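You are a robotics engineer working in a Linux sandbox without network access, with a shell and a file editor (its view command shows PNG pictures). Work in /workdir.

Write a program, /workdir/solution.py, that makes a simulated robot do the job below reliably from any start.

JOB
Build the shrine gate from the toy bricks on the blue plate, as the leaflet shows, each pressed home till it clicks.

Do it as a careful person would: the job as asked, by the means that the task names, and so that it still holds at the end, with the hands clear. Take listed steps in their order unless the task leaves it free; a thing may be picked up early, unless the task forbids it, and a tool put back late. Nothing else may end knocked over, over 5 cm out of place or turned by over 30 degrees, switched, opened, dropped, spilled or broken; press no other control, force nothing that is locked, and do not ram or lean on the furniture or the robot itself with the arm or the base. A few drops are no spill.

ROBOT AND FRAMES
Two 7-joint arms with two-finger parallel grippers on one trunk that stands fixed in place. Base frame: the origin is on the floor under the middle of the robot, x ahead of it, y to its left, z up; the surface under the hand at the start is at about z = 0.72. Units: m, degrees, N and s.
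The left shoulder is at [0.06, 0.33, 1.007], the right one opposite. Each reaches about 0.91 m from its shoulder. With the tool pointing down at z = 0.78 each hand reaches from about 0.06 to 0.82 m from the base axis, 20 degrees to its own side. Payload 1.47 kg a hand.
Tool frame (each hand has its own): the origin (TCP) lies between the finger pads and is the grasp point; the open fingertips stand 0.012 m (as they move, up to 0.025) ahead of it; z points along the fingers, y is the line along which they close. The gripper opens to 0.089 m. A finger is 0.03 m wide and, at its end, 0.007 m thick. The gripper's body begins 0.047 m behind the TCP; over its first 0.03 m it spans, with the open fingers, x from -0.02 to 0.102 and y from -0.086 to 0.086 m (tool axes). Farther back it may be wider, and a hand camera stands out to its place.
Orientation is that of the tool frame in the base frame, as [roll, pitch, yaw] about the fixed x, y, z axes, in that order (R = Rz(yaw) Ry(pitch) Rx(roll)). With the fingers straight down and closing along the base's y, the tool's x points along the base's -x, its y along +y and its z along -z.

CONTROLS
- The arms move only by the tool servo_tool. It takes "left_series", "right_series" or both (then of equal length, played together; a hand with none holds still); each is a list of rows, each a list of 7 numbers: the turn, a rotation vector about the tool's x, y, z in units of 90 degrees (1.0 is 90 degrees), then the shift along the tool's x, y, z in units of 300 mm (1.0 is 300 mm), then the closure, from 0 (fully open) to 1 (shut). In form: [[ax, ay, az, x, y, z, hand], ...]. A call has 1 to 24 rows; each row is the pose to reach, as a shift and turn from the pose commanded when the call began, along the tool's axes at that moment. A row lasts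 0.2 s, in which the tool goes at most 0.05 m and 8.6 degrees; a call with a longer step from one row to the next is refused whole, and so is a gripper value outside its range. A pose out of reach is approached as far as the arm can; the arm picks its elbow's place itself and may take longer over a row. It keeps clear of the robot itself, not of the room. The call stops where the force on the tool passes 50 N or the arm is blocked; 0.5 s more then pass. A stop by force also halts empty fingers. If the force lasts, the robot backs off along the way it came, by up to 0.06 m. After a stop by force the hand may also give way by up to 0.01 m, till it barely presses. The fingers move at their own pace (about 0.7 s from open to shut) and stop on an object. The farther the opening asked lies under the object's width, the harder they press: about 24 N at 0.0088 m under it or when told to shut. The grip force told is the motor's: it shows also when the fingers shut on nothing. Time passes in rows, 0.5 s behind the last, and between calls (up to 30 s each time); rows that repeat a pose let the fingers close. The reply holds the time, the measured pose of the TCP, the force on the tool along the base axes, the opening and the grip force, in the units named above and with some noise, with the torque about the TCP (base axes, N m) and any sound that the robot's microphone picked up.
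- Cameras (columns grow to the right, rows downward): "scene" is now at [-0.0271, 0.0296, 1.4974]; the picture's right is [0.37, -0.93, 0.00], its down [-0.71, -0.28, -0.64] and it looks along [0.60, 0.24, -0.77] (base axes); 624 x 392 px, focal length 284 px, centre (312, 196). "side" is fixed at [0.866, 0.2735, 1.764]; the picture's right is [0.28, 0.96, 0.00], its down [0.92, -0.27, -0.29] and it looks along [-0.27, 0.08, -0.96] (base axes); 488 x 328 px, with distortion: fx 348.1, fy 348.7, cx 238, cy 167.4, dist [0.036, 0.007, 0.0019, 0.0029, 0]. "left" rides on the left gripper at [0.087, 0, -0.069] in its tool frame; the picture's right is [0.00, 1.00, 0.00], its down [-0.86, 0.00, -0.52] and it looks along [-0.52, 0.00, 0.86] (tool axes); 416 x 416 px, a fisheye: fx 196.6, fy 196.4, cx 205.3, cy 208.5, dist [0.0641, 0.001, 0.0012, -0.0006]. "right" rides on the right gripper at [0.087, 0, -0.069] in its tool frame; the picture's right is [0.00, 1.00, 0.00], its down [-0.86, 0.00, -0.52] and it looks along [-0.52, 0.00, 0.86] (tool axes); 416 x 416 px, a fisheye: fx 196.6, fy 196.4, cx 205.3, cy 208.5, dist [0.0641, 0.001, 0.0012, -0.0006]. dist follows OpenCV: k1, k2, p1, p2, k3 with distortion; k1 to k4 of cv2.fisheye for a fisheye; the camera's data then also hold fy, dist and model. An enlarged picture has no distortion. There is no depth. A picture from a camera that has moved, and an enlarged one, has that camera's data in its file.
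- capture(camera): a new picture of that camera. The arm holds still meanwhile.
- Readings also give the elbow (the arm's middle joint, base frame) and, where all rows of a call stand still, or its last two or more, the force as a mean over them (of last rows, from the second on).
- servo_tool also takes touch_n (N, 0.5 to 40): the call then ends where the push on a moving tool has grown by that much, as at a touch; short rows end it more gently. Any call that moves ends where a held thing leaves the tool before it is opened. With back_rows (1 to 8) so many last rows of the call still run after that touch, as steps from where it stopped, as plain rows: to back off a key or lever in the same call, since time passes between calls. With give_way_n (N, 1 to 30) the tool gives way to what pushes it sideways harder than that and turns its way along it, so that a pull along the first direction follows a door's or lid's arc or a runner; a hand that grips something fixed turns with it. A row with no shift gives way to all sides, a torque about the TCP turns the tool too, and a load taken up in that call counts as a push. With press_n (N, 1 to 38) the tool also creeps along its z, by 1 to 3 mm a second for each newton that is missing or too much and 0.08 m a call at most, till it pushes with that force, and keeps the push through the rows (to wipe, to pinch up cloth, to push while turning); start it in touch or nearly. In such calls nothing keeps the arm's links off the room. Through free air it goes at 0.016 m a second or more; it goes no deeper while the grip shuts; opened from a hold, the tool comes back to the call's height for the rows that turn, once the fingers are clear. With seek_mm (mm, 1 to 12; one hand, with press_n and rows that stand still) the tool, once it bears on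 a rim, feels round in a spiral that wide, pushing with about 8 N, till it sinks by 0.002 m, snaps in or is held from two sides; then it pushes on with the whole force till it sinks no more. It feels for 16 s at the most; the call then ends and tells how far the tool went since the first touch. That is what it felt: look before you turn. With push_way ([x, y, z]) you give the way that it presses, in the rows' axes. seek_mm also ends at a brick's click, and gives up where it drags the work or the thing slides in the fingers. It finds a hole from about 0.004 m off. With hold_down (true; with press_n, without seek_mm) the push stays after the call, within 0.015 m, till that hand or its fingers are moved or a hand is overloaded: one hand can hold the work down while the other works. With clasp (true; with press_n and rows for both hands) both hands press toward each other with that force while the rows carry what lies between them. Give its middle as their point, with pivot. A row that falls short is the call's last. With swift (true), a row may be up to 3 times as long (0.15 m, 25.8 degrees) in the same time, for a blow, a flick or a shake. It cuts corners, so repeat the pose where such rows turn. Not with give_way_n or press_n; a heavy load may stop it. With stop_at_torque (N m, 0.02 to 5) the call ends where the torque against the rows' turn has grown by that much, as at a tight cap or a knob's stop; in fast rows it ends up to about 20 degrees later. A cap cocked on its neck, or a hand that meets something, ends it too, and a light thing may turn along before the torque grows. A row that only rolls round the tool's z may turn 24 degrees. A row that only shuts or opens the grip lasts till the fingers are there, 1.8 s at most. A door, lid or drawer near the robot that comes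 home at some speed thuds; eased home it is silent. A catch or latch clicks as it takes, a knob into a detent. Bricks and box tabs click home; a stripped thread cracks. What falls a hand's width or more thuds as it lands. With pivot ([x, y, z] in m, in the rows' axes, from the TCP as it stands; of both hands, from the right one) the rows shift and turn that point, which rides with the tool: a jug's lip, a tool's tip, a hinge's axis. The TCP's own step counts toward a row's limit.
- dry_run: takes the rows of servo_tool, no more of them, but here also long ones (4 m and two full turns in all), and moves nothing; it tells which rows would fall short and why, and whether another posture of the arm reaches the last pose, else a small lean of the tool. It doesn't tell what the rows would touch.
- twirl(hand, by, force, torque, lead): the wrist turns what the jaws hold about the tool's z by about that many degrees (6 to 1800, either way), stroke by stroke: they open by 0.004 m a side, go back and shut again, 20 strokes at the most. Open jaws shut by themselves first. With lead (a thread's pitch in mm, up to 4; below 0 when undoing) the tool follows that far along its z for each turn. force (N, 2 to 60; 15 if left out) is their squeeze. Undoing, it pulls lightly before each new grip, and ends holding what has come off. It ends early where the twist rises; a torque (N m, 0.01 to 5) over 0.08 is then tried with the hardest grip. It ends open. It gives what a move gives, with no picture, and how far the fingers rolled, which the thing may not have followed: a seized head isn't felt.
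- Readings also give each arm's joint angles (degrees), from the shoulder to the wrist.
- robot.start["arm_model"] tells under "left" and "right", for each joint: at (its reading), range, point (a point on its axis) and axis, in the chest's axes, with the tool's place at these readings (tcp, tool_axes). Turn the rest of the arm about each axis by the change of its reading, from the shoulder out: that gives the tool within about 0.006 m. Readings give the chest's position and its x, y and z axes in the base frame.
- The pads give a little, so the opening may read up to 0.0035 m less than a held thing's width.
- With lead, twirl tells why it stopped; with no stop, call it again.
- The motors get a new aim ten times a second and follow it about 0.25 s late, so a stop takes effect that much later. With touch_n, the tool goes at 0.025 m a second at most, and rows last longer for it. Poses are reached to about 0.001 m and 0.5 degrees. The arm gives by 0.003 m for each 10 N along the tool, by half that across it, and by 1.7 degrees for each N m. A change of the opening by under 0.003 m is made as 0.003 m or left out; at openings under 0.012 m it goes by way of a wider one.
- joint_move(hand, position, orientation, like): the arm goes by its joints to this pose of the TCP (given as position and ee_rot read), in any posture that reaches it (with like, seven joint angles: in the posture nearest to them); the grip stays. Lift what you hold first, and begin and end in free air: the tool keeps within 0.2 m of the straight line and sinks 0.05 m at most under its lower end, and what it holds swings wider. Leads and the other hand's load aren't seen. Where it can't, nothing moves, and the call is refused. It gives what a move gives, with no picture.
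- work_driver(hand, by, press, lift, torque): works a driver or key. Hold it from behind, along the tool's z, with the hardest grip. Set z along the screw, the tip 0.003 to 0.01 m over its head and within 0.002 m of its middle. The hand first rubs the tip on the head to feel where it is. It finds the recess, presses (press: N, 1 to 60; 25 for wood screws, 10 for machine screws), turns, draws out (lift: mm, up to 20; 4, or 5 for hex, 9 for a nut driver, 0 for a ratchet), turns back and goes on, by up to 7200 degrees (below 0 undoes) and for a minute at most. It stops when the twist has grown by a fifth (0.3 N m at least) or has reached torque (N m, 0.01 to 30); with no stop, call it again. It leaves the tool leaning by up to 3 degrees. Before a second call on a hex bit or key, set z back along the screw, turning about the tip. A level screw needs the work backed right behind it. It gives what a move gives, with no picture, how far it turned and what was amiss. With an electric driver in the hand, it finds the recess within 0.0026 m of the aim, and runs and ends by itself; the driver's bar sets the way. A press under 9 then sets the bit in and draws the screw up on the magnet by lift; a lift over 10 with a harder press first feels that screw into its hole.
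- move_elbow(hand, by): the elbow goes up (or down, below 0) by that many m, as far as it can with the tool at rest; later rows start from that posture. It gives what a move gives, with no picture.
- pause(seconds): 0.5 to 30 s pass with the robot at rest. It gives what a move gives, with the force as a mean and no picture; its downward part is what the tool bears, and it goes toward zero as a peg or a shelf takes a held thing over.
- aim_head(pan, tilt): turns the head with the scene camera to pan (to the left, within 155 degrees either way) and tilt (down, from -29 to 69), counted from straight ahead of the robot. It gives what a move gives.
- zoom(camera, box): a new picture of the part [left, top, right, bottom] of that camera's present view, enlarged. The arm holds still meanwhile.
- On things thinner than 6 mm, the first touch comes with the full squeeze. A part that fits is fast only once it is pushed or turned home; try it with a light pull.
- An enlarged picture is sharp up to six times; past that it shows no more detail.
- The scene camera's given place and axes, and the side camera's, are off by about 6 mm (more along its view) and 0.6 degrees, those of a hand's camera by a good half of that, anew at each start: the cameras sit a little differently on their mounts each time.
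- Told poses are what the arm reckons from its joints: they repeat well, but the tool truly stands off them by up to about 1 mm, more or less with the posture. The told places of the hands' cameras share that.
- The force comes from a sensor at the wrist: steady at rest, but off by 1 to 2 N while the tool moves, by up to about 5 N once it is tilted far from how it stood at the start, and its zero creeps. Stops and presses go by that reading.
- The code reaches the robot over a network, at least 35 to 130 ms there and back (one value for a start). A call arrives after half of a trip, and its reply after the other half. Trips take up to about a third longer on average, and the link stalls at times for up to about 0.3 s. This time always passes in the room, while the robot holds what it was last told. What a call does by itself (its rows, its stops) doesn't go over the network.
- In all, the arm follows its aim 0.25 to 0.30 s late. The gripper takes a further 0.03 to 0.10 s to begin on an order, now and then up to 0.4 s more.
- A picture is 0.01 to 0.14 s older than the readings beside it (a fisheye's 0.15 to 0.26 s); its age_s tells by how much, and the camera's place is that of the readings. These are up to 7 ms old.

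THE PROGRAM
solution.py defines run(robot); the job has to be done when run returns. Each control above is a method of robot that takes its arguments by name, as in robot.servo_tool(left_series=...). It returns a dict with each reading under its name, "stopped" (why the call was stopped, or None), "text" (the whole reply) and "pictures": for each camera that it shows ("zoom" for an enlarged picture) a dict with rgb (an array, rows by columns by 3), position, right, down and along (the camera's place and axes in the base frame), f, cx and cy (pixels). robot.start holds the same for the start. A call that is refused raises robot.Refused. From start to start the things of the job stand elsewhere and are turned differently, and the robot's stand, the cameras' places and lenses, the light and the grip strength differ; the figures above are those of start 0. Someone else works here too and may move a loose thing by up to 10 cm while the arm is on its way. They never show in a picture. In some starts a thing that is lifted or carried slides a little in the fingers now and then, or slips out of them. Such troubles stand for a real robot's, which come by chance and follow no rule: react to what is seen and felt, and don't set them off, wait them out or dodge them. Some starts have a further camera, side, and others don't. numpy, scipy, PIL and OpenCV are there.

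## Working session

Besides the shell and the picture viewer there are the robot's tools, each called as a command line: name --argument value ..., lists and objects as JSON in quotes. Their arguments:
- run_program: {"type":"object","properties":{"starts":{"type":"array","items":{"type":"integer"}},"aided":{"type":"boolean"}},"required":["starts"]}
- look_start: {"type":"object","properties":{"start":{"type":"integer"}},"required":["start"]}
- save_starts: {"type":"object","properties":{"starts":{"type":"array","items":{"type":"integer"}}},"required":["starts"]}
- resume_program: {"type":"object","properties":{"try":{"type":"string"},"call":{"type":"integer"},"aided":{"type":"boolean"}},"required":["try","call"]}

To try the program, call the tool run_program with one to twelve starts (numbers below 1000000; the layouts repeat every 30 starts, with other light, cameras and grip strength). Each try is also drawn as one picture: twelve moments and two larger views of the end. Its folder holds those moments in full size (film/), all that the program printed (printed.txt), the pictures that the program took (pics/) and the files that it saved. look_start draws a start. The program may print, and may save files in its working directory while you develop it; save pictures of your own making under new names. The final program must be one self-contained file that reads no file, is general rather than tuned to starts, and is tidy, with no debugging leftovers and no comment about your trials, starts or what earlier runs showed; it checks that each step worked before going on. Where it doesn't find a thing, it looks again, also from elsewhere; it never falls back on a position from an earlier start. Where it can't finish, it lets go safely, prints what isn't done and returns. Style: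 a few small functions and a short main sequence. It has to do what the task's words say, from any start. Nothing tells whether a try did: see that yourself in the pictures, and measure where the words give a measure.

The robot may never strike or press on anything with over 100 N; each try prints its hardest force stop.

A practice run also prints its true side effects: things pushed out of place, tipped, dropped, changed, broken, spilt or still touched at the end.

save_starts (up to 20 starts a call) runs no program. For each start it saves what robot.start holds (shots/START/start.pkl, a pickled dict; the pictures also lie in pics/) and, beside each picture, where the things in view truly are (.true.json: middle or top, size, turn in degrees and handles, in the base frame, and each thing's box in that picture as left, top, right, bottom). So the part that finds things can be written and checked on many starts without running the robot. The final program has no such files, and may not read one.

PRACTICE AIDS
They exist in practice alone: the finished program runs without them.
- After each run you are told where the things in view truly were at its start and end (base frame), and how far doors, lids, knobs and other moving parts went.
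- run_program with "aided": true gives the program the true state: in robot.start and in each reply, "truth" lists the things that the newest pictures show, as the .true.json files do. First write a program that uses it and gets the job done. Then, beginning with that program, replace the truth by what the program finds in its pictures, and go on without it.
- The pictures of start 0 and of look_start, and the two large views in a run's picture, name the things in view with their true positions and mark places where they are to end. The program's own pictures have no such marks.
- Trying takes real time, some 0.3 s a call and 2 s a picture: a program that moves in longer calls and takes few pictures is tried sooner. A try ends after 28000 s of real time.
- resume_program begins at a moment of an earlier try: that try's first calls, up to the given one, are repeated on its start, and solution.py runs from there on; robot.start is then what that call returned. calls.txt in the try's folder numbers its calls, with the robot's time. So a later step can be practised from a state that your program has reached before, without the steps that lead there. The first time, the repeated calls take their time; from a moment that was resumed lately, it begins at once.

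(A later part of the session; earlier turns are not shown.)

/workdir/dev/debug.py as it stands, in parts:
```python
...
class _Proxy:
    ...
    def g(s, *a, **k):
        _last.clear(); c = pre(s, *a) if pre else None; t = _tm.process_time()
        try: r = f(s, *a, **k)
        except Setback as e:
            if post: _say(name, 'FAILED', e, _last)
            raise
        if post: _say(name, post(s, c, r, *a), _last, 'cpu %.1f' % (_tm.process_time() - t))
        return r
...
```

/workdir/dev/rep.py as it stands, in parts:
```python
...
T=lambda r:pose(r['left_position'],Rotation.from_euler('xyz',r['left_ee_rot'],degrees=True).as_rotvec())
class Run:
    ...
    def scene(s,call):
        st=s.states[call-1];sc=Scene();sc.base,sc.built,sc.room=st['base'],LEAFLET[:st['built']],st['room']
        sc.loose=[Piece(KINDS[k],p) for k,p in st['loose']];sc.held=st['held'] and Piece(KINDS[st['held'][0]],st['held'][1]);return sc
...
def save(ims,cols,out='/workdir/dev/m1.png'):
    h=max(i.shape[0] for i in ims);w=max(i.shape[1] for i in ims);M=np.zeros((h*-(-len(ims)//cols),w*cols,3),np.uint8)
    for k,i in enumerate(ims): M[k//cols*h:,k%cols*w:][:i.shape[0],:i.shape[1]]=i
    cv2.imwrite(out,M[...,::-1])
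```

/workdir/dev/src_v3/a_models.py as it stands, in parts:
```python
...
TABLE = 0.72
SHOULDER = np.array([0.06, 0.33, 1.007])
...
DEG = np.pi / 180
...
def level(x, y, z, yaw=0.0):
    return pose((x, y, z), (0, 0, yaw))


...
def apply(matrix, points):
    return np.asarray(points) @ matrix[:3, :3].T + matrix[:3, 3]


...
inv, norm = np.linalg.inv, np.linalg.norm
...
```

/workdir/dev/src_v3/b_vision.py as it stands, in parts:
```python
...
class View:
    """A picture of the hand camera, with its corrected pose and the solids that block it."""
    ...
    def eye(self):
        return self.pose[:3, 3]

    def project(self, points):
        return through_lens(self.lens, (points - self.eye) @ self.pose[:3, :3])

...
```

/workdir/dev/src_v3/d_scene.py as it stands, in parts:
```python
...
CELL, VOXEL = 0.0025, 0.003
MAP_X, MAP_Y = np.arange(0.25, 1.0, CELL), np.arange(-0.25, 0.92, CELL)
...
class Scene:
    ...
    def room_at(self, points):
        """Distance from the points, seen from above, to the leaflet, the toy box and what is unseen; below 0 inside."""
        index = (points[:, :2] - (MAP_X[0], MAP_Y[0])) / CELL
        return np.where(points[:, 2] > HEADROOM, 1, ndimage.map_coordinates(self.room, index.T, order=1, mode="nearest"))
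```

```bash
cd /workdir; cat > dev/t25.py <<'E'
from rep import *
def forearm(tool,drop):
    wrist = tool[:3, 3] - 0.247 * tool[:3, 2] - SHOULDER
    across = wrist - tool[:3, 2] * (wrist @ tool[:3, 2])
    w=wrist - 0.076 * across / norm(across);d=norm(w);u=w/d
    a=(d*d+0.2977**2-0.351**2)/(2*d);up=np.array([0,0,1])-u*u[2];up/=norm(up)
    e=u*a+up*np.sqrt(max(0,0.2977**2-a*a))
    return np.r_[np.linspace(e,w,12),[wrist]]+SHOULDER-(0,0,drop),d
ims=[]
for name in sys.argv[1:]:
    R=Run(name);lf=[t for t in R.start['truth'] if 'leaf' in t['name']][0];L=level(*lf['centre'][:2],0,lf['yaw']*DEG)
    out=[]
    for i,(n,k,r) in enumerate(R.log):
        if n!='servo_tool' or 'left_series' not in k or not R.states[i] or R.states[i]['room'] is None: continue
        sc=R.scene(i+1);t=T(r);lean=np.degrees(np.arccos(-t[2,2].clip(-1,1)))
        p,d=forearm(t,0.06);room=sc.room_at(p).min()
        b='blocked' in (r['stopped'] or '')
        if room<0.03 or b: out.append((round(room*1e3),i+1,round(lean),round(d*1e3),'B'*b))
    print(name,lf['size'],sorted(out)[:9],[o for o in out if o[4]])
    im=np.dstack([np.clip(128+sc.room*1000,0,255)]*3).astype(np.uint8).copy();im[sc.room<0,2]=200
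    c=apply(L,np.array([(1,1,0),(1,-1,0),(-1,-1,0),(-1,1,0)])*np.array(lf['size'])/2)
    cv2.polylines(im,[np.rint((c[:,1::-1]-(MAP_Y[0],MAP_X[0]))/CELL).astype(np.int32)],True,(255,0,0),1)
    ims.append(im[::-1,::-1])
save(ims,3)
E
python3 dev/t25.py 023_start2 023_start3 023_start8 023_start9 020_start1 020_start5
```

```text
023_start2 [0.42, 0.193, 0.265] [(-86, 479, 58, 631, 'B'), (-83, 440, 58, 627, 'B'), (-80, 417, 57, 627, 'B'), (-16, 284, 55, 571, ''), (-16, 285, 55, 571, ''), (-12, 286, 55, 603, ''), (-12, 287, 55, 602, ''), (3, 245, 0, 436, ''), (3, 246, 0, 436, '')] [(-80, 417, 57, 627, 'B'), (-83, 440, 58, 627, 'B'), (-86, 479, 58, 631, 'B')]
023_start3 [0.42, 0.193, 0.265] [(-78, 181, 51, 383, 'B'), (-76, 253, 0, 452, ''), (-76, 254, 0, 452, ''), (-62, 69, 5, 613, ''), (-62, 70, 5, 613, ''), (-57, 252, 0, 453, ''), (-46, 258, 47, 307, 'B'), (-45, 88, 0, 601, ''), (-45, 89, 0, 601, '')] [(-78, 181, 51, 383, 'B'), (-46, 258, 47, 307, 'B')]
023_start8 [0.42, 0.193, 0.265] [(-92, 348, 50, 382, ''), (-92, 349, 50, 382, ''), (-92, 350, 50, 382, ''), (-92, 351, 50, 382, ''), (-85, 344, 15, 617, ''), (-85, 345, 15, 616, ''), (-62, 283, 0, 435, ''), (-62, 284, 0, 435, ''), (-58, 381, 72, 490, '')] []
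023_start9 [0.42, 0.193, 0.265] [(-92, 399, 63, 629, ''), (-91, 400, 63, 628, ''), (-86, 360, 52, 623, ''), (-83, 362, 52, 618, ''), (-81, 397, 63, 596, ''), (-81, 398, 63, 596, ''), (-78, 363, 52, 613, ''), (-78, 364, 52, 614, ''), (-63, 396, 63, 593, '')] []
020_start1 [0.42, 0.193, 0.265] [(-53, 120, 0, 432, ''), (-53, 121, 0, 432, ''), (-51, 215, 0, 436, ''), (-51, 216, 0, 436, ''), (-44, 426, 10, 614, ''), (-43, 425, 10, 615, ''), (-42, 265, 10, 618, ''), (-42, 266, 10, 617, ''), (-33, 119, 0, 433, '')] []
020_start5 [0.42, 0.193, 0.265] [(-37, 190, 0, 355, ''), (-37, 191, 0, 354, ''), (-32, 115, 0, 357, ''), (-32, 116, 0, 357, ''), (-21, 187, 0, 356, ''), (-21, 192, 0, 357, ''), (-19, 189, 0, 355, ''), (-17, 112, 0, 359, ''), (-17, 346, 0, 378, '')] []
```

View /workdir/dev/m1.png

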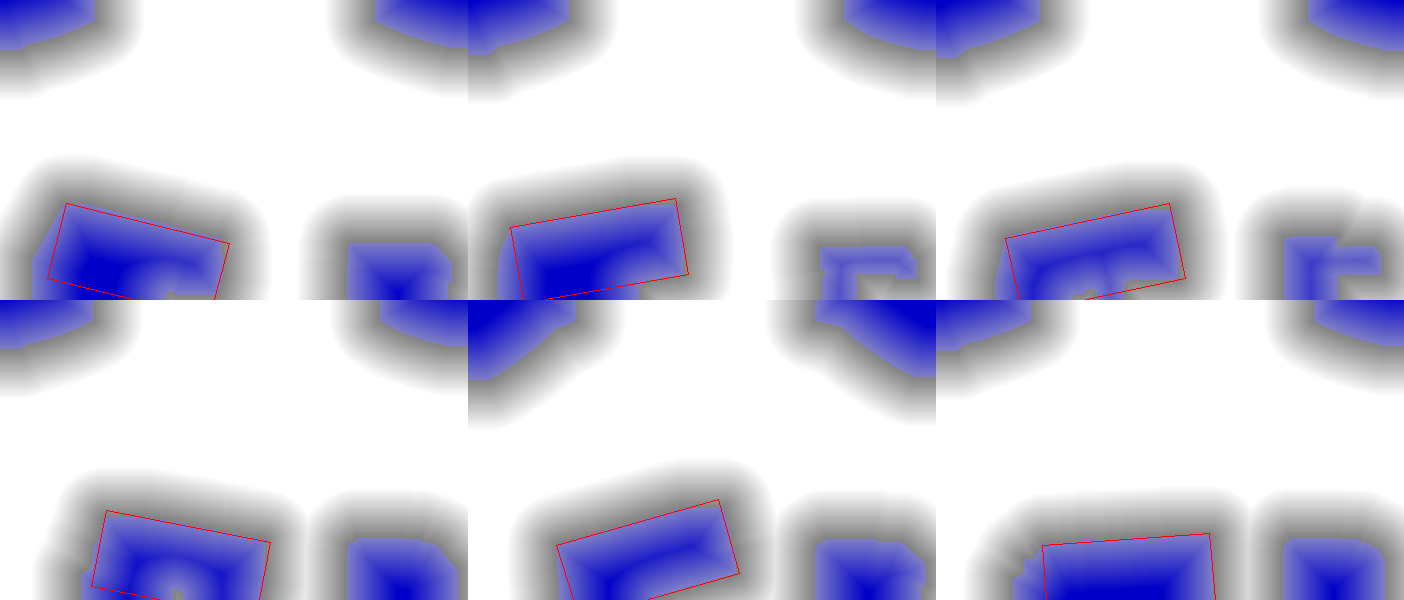

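```bash
cd /workdir; cat > dev/t25.py <<'E'
from rep import *
def forearm(tool):
    wrist = tool[:3, 3] - 0.247 * tool[:3, 2] - SHOULDER
    across = wrist - tool[:3, 2] * (wrist @ tool[:3, 2])
    w=wrist - 0.076 * across / norm(across);d=norm(w);u=w/d
    a=(d*d+0.2977**2-0.351**2)/(2*d);up=np.array([0,0,1])-u*u[2];up/=norm(up)
    e=u*a+up*np.sqrt(max(0,0.2977**2-a*a))
    return np.r_[np.linspace(e,w,16),np.linspace(w,wrist,4)]+SHOULDER,d
for name in sys.argv[1:]:
    R=Run(name);lf=[t for t in R.start['truth'] if 'leaf' in t['name']][0];L=level(*lf['centre'][:2],0,lf['yaw']*DEG)
    out=[]
    for i,(n,k,r) in enumerate(R.log):
        if n!='servo_tool' or 'left_series' not in k or not R.states[i] or R.states[i]['room'] is None: continue
        sc=R.scene(i+1);t=T(r);lean=np.degrees(np.arccos(-t[2,2].clip(-1,1)))
        p,d=forearm(t);room=sc.room_at(p*(1,1,0));g=np.hypot(np.maximum(0,p[:,2]-.985),np.maximum(0,room+.05))
        q=apply(inv(L),p);tr=[np.sqrt(np.maximum(0,abs(q[:,0])-.21)**2+(q[:,1]-y)**2+np.maximum(0,q[:,2]-.985)**2).min() for y in (-.08,-.04,0)]
        b='blocked' in (r['stopped'] or '')
        out.append((round(g.min()*1e3),i+1,round(lean),round(d*1e3),*[round(x*1e3) for x in tr],'B'*b))
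    seen=set();print(name)
    for o in sorted(out):
        if o[1]//8 not in seen and o[0]<75 or o[-1]: print('  ',*o);seen.add(o[1]//8)
E
python3 dev/t25.py 023_start2 023_start3 023_start8 023_start9 020_start1 020_start5 | paste - - - -
```

```text
023_start2	   55 479 58 631 45 59 73 B	   62 440 58 627 52 67 81 B	   65 417 57 627 55 69 84 B
023_start3	   0 181 51 383 29 4 7 B	   38 153 0 428 14 35 62 	   38 253 0 452 16 44 72 
   39 258 47 307 125 95 66 B	   61 281 0 475 36 62 88 	   66 336 10 513 42 66 91 	   67 69 5 613 57 71 84 
   70 306 0 515 51 75 97 	   73 150 0 428 63 71 95 	023_start8	   4 381 72 490 2 4 34 
   13 348 50 382 33 16 46 	   37 384 72 469 1 12 43 	   45 234 0 416 14 41 70 	   48 283 0 435 29 56 83 
   64 80 0 455 42 69 96 	   68 59 0 481 50 75 101 	023_start9	   31 390 45 407 10 41 75 
   42 399 63 629 29 44 60 	   50 400 63 628 36 52 67 	   54 364 52 614 40 58 77 	   62 445 0 426 38 68 99 
   71 91 0 408 47 78 108 	020_start1	   55 120 0 432 34 61 89 	   56 216 0 436 35 62 90 
   57 215 0 436 36 63 91 	   59 83 0 441 21 50 78 	020_start5	   49 190 0 355 27 58 89 
   52 115 0 357 30 61 92 	   65 346 0 378 39 69 100 		
```

```bash
cd /workdir; cat > dev/t26.py <<'E'
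from rep import *
ims=[]
for name in ('020_start1','020_start5'):
    R=Run(name);lf=[t for t in R.start['truth'] if 'leaf' in t['name']][0];L=level(*lf['centre'][:2],0,lf['yaw']*DEG)
    for cam in ('scene','left'):
        v=View(R.start['pictures'][cam],np.eye(4),[])
        im=cv2.resize(v.rgb.astype(np.uint8),None,fx=1.5,fy=1.5)
        for y,z,c in ((-.096,.72,(255,0,0)),(.096,.72,(255,0,255)),(-.08,.985,(0,255,0)),(-.04,.985,(0,255,255)),(0,.985,(0,0,255))):
            for u in v.project(apply(L,np.linspace((-.21,y,z),(.21,y,z),30)))*1.5: cv2.circle(im,tuple(u.round().astype(int)),1,c,-1)
        ims.append(im)
save(ims,2)
E
python3 dev/t26.py
```

```text
(no output)
```

View /workdir/dev/m1.png

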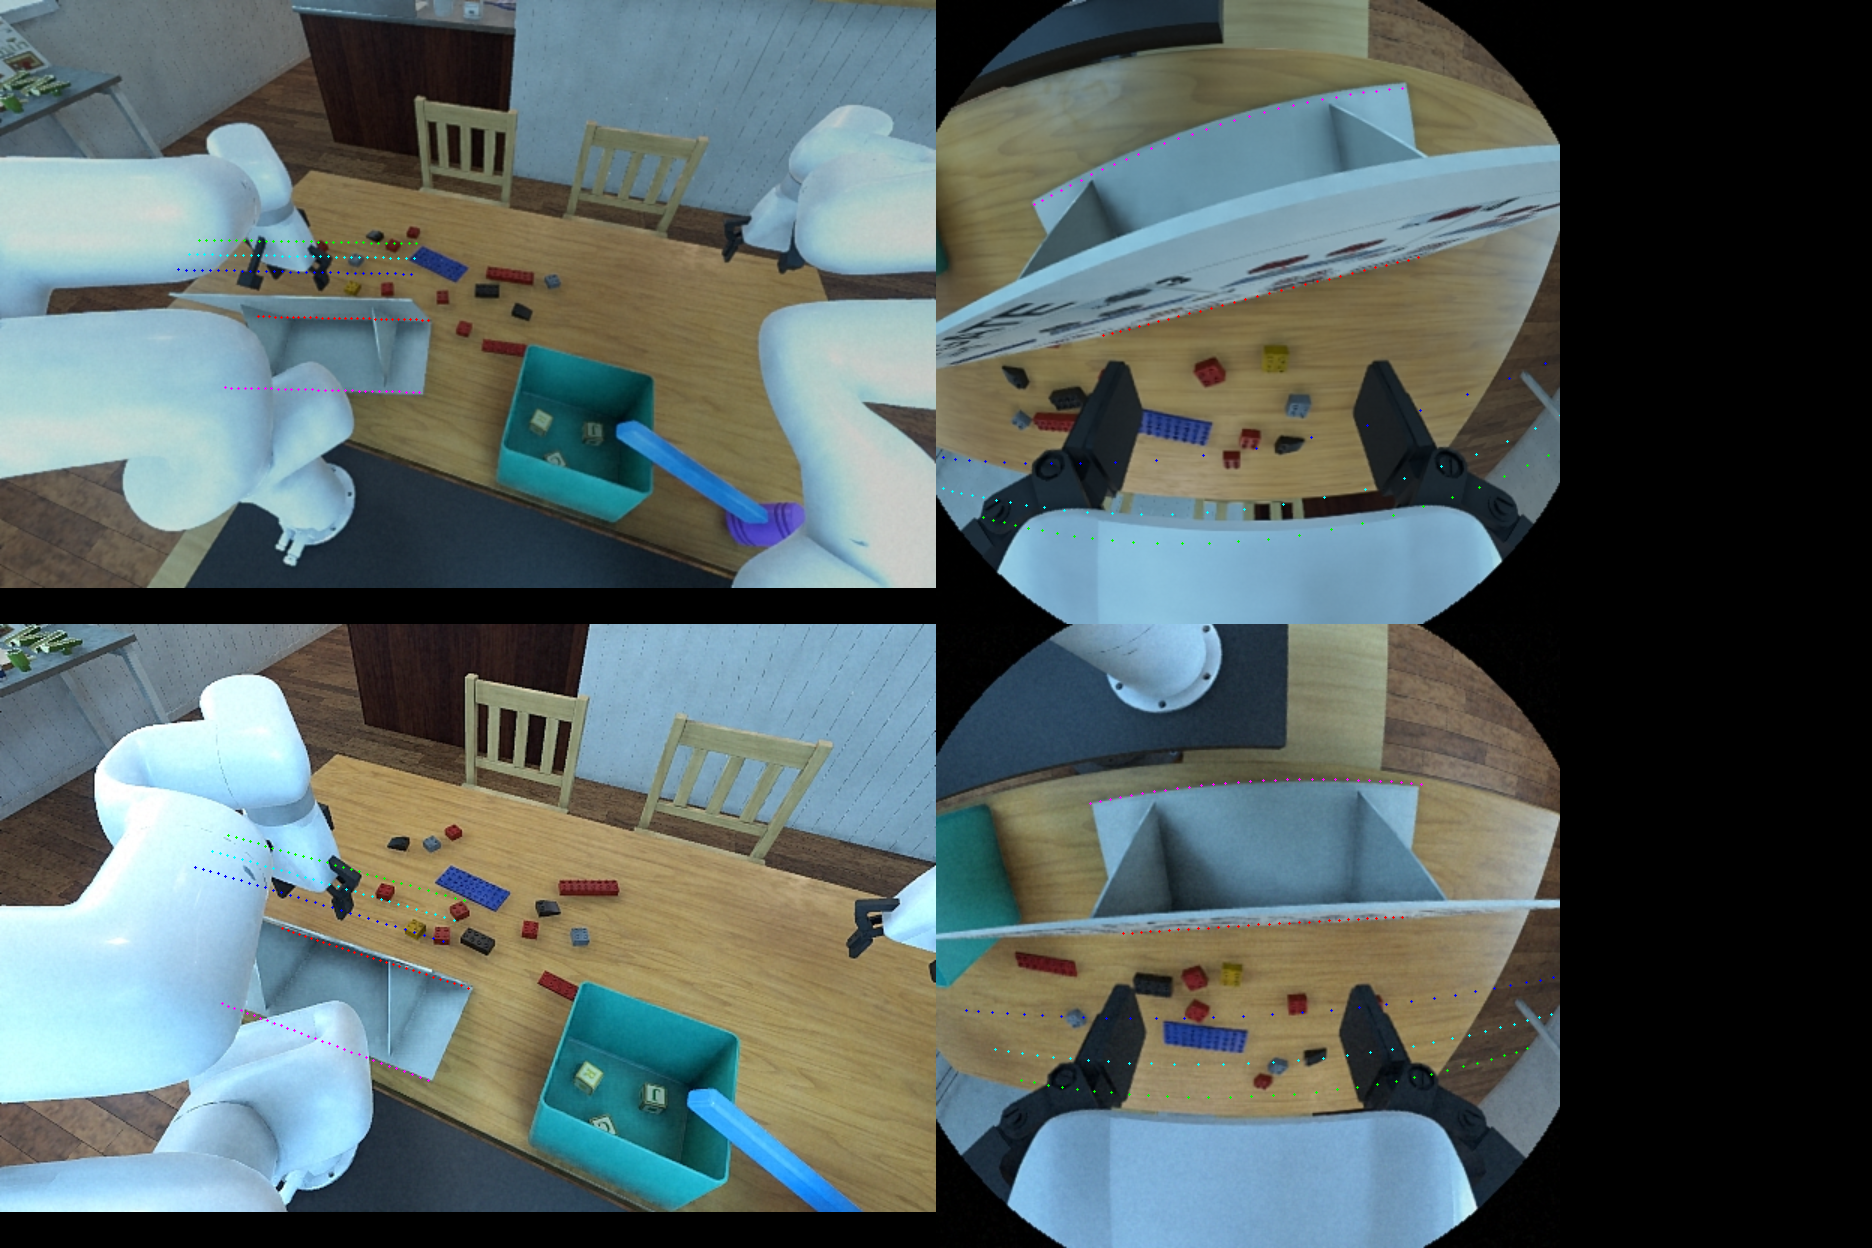

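```bash
cd /workdir; sed -i 's/((-.096,.72,(255,0,0)),(.096,.72,(255,0,255)),(-.08,.985,(0,255,0)),(-.04,.985,(0,255,255)),(0,.985,(0,0,255)))/((-.096,.72,(255,0,0)),(.05,.985,(0,255,0)),(.07,.985,(0,255,255)),(0.09,.985,(0,0,255)))/; s/fx=1.5,fy=1.5/fx=1,fy=1/; s/\*1.5: cv2/: cv2/' dev/t26.py; python3 dev/t26.py; cat > dev/t25.py <<'E'
from rep import *
def forearm(tool):
    wrist = tool[:3, 3] - 0.247 * tool[:3, 2] - SHOULDER
    across = wrist - tool[:3, 2] * (wrist @ tool[:3, 2])
    w=wrist - 0.076 * across / norm(across);d=norm(w);u=w/d
    a=(d*d+0.2977**2-0.351**2)/(2*d);up=np.array([0,0,1])-u*u[2];up/=norm(up)
    e=u*a+up*np.sqrt(max(0,0.2977**2-a*a))
    return np.r_[np.linspace(0*e,e,12),np.linspace(e,w,16),np.linspace(w,wrist,4),np.linspace(wrist,tool[:3,3]-SHOULDER-.1*tool[:3,2],6)]+SHOULDER,d
board=np.array([(x,-.096+s*.175,.72+.265*s) for x in np.linspace(-.21,.21,85) for s in np.linspace(0,1,60)]);tree=cKDTree(board)
for name in sys.argv[1:]:
    R=Run(name);lf=[t for t in R.start['truth'] if 'leaf' in t['name']][0];L=level(*lf['centre'][:2],0,lf['yaw']*DEG)
    out=[]
    for i,(n,k,r) in enumerate(R.log):
        if n!='servo_tool' or 'left_series' not in k or not R.states[i] or R.states[i]['room'] is None: continue
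        sc=R.scene(i+1);t=T(r);lean=np.degrees(np.arccos(-t[2,2].clip(-1,1)))
        p,d=forearm(t);g=tree.query(apply(inv(L),p))[0]
        b='blocked' in (r['stopped'] or '')
        out.append((round(g.min()*1e3),'at',g.argmin(),'call',i+1,'lean',round(lean),round(d*1e3),'B'*b))
    seen=set();print(name)
    for o in sorted(out):
        if o[4]//8 not in seen and o[0]<100 or o[-1]: print('  ',*o);seen.add(o[4]//8)
E
python3 dev/t25.py 023_start2 023_start3 023_start8 023_start9 020_start1 020_start5 | paste - - - -
```

```text
023_start2	   59 at 6 call 479 lean 58 631 B	   65 at 6 call 417 lean 57 627 B	   65 at 6 call 440 lean 58 627 B
   71 at 6 call 181 lean 50 624 	   81 at 6 call 286 lean 55 603 	   82 at 6 call 93 lean 0 616 	   85 at 5 call 351 lean 0 607 
   85 at 5 call 352 lean 0 607 	023_start3	   46 at 27 call 258 lean 47 307 B	   64 at 24 call 181 lean 51 383 B
   88 at 25 call 497 lean 0 353 	023_start8	   90 at 9 call 344 lean 15 617 	   97 at 9 call 307 lean 5 617 
   97 at 23 call 170 lean 39 350 	   98 at 26 call 383 lean 72 481 	023_start9	   66 at 7 call 364 lean 52 614 
   70 at 8 call 399 lean 63 629 	   75 at 8 call 400 lean 63 628 	   78 at 6 call 480 lean 15 606 	   81 at 7 call 359 lean 52 623 
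   91 at 5 call 479 lean 15 598 	   93 at 5 call 48 lean 0 601 	   99 at 5 call 47 lean 0 601 	020_start1
   79 at 25 call 167 lean 0 378 	   79 at 25 call 168 lean 0 378 	   90 at 8 call 265 lean 10 618 	   95 at 8 call 425 lean 10 615 
020_start5	   73 at 6 call 275 lean 10 619 	   75 at 6 call 27 lean 0 619 	   76 at 6 call 236 lean 20 607 
   81 at 6 call 399 lean 0 612 	   81 at 6 call 400 lean 0 612 		
```

View /workdir/dev/m1.png

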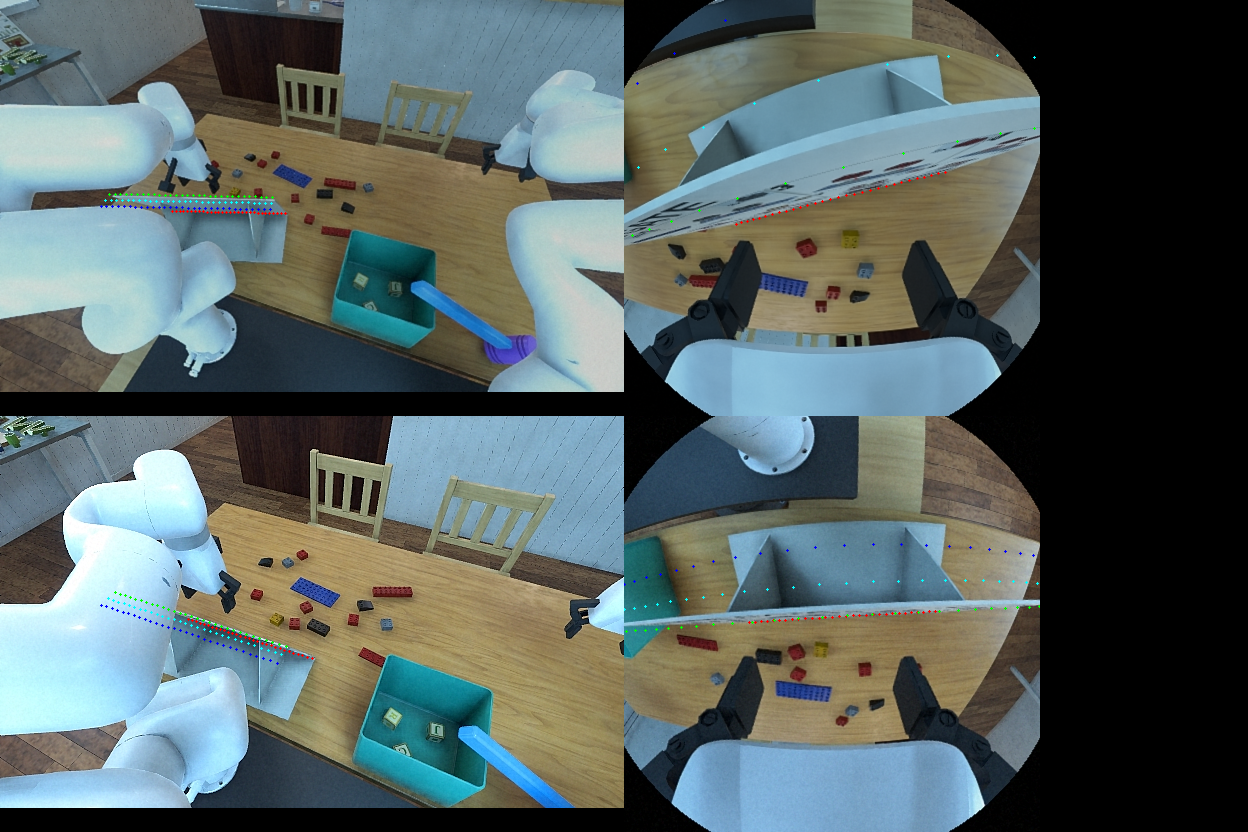

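```bash
cd /workdir; cat > dev/t25.py <<'E'
from rep import *
def forearm(tool):
    wrist = tool[:3, 3] - 0.247 * tool[:3, 2] - SHOULDER
    across = wrist - tool[:3, 2] * (wrist @ tool[:3, 2])
    w=wrist - 0.076 * across / norm(across);d=norm(w);u=w/d
    a=(d*d+0.2977**2-0.351**2)/(2*d);up=np.array([0,0,1])-u*u[2];up/=norm(up)
    e=u*a+up*np.sqrt(max(0,0.2977**2-a*a))
    return np.linspace(e,w,12)+SHOULDER,np.linspace(0*e,e,12)+SHOULDER,d
board=np.array([(x,-.096+s*.152,.72+.265*s) for x in np.linspace(-.21,.21,85) for s in np.linspace(0,1,60)]);tree=cKDTree(board)
for name in sys.argv[1:]:
    R=Run(name);lf=[t for t in R.start['truth'] if 'leaf' in t['name']][0];L=level(*lf['centre'][:2],0,lf['yaw']*DEG)
    out=[]
    for i,(n,k,r) in enumerate(R.log):
        if n!='servo_tool' or 'left_series' not in k or not R.states[i] or R.states[i]['room'] is None: continue
        sc=R.scene(i+1);t=T(r);lean=np.degrees(np.arccos(-t[2,2].clip(-1,1)))
        p,u,d=forearm(t);g=tree.query(apply(inv(L),np.r_[u,p]))[0]
        feet=p*(1,1,0)+np.minimum(p[:,2:]-TABLE,.265)*(.57,0,0)
        m=np.hypot(np.maximum(0,p[:,2]-.985),np.maximum(0,sc.room_at(feet)))
        b='blocked' in (r['stopped'] or '')
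        out.append((round(m.min()*1e3),m.argmin(),'true',round(g.min()*1e3),g.argmin()-12,'call',i+1,'L',round(lean),round(d*1e3),'B'*b))
    seen=set();print(name)
    for o in sorted(out):
        if o[6]//8 not in seen and o[0]<95 or o[-1]: print('  ',*o);seen.add(o[6]//8)
E
python3 dev/t25.py 023_start2 023_start3 023_start8 023_start9 020_start1 020_start5 | paste - - - -
```

```text
023_start2	   88 0 true 65 -4 call 479 L 58 631 B	   98 0 true 72 -5 call 440 L 58 627 B	   101 0 true 73 -5 call 417 L 57 627 B
023_start3	   39 11 true 39 11 call 258 L 47 307 B	   49 9 true 46 9 call 181 L 51 383 B	023_start8
   84 9 true 89 9 call 348 L 50 382 	   87 4 true 81 4 call 381 L 72 490 	023_start9	   79 1 true 76 -3 call 399 L 63 629 
   85 1 true 82 -3 call 400 L 63 628 	020_start1	   93 9 true 64 10 call 167 L 0 378 	   93 9 true 64 10 call 168 L 0 378 
020_start5			
```

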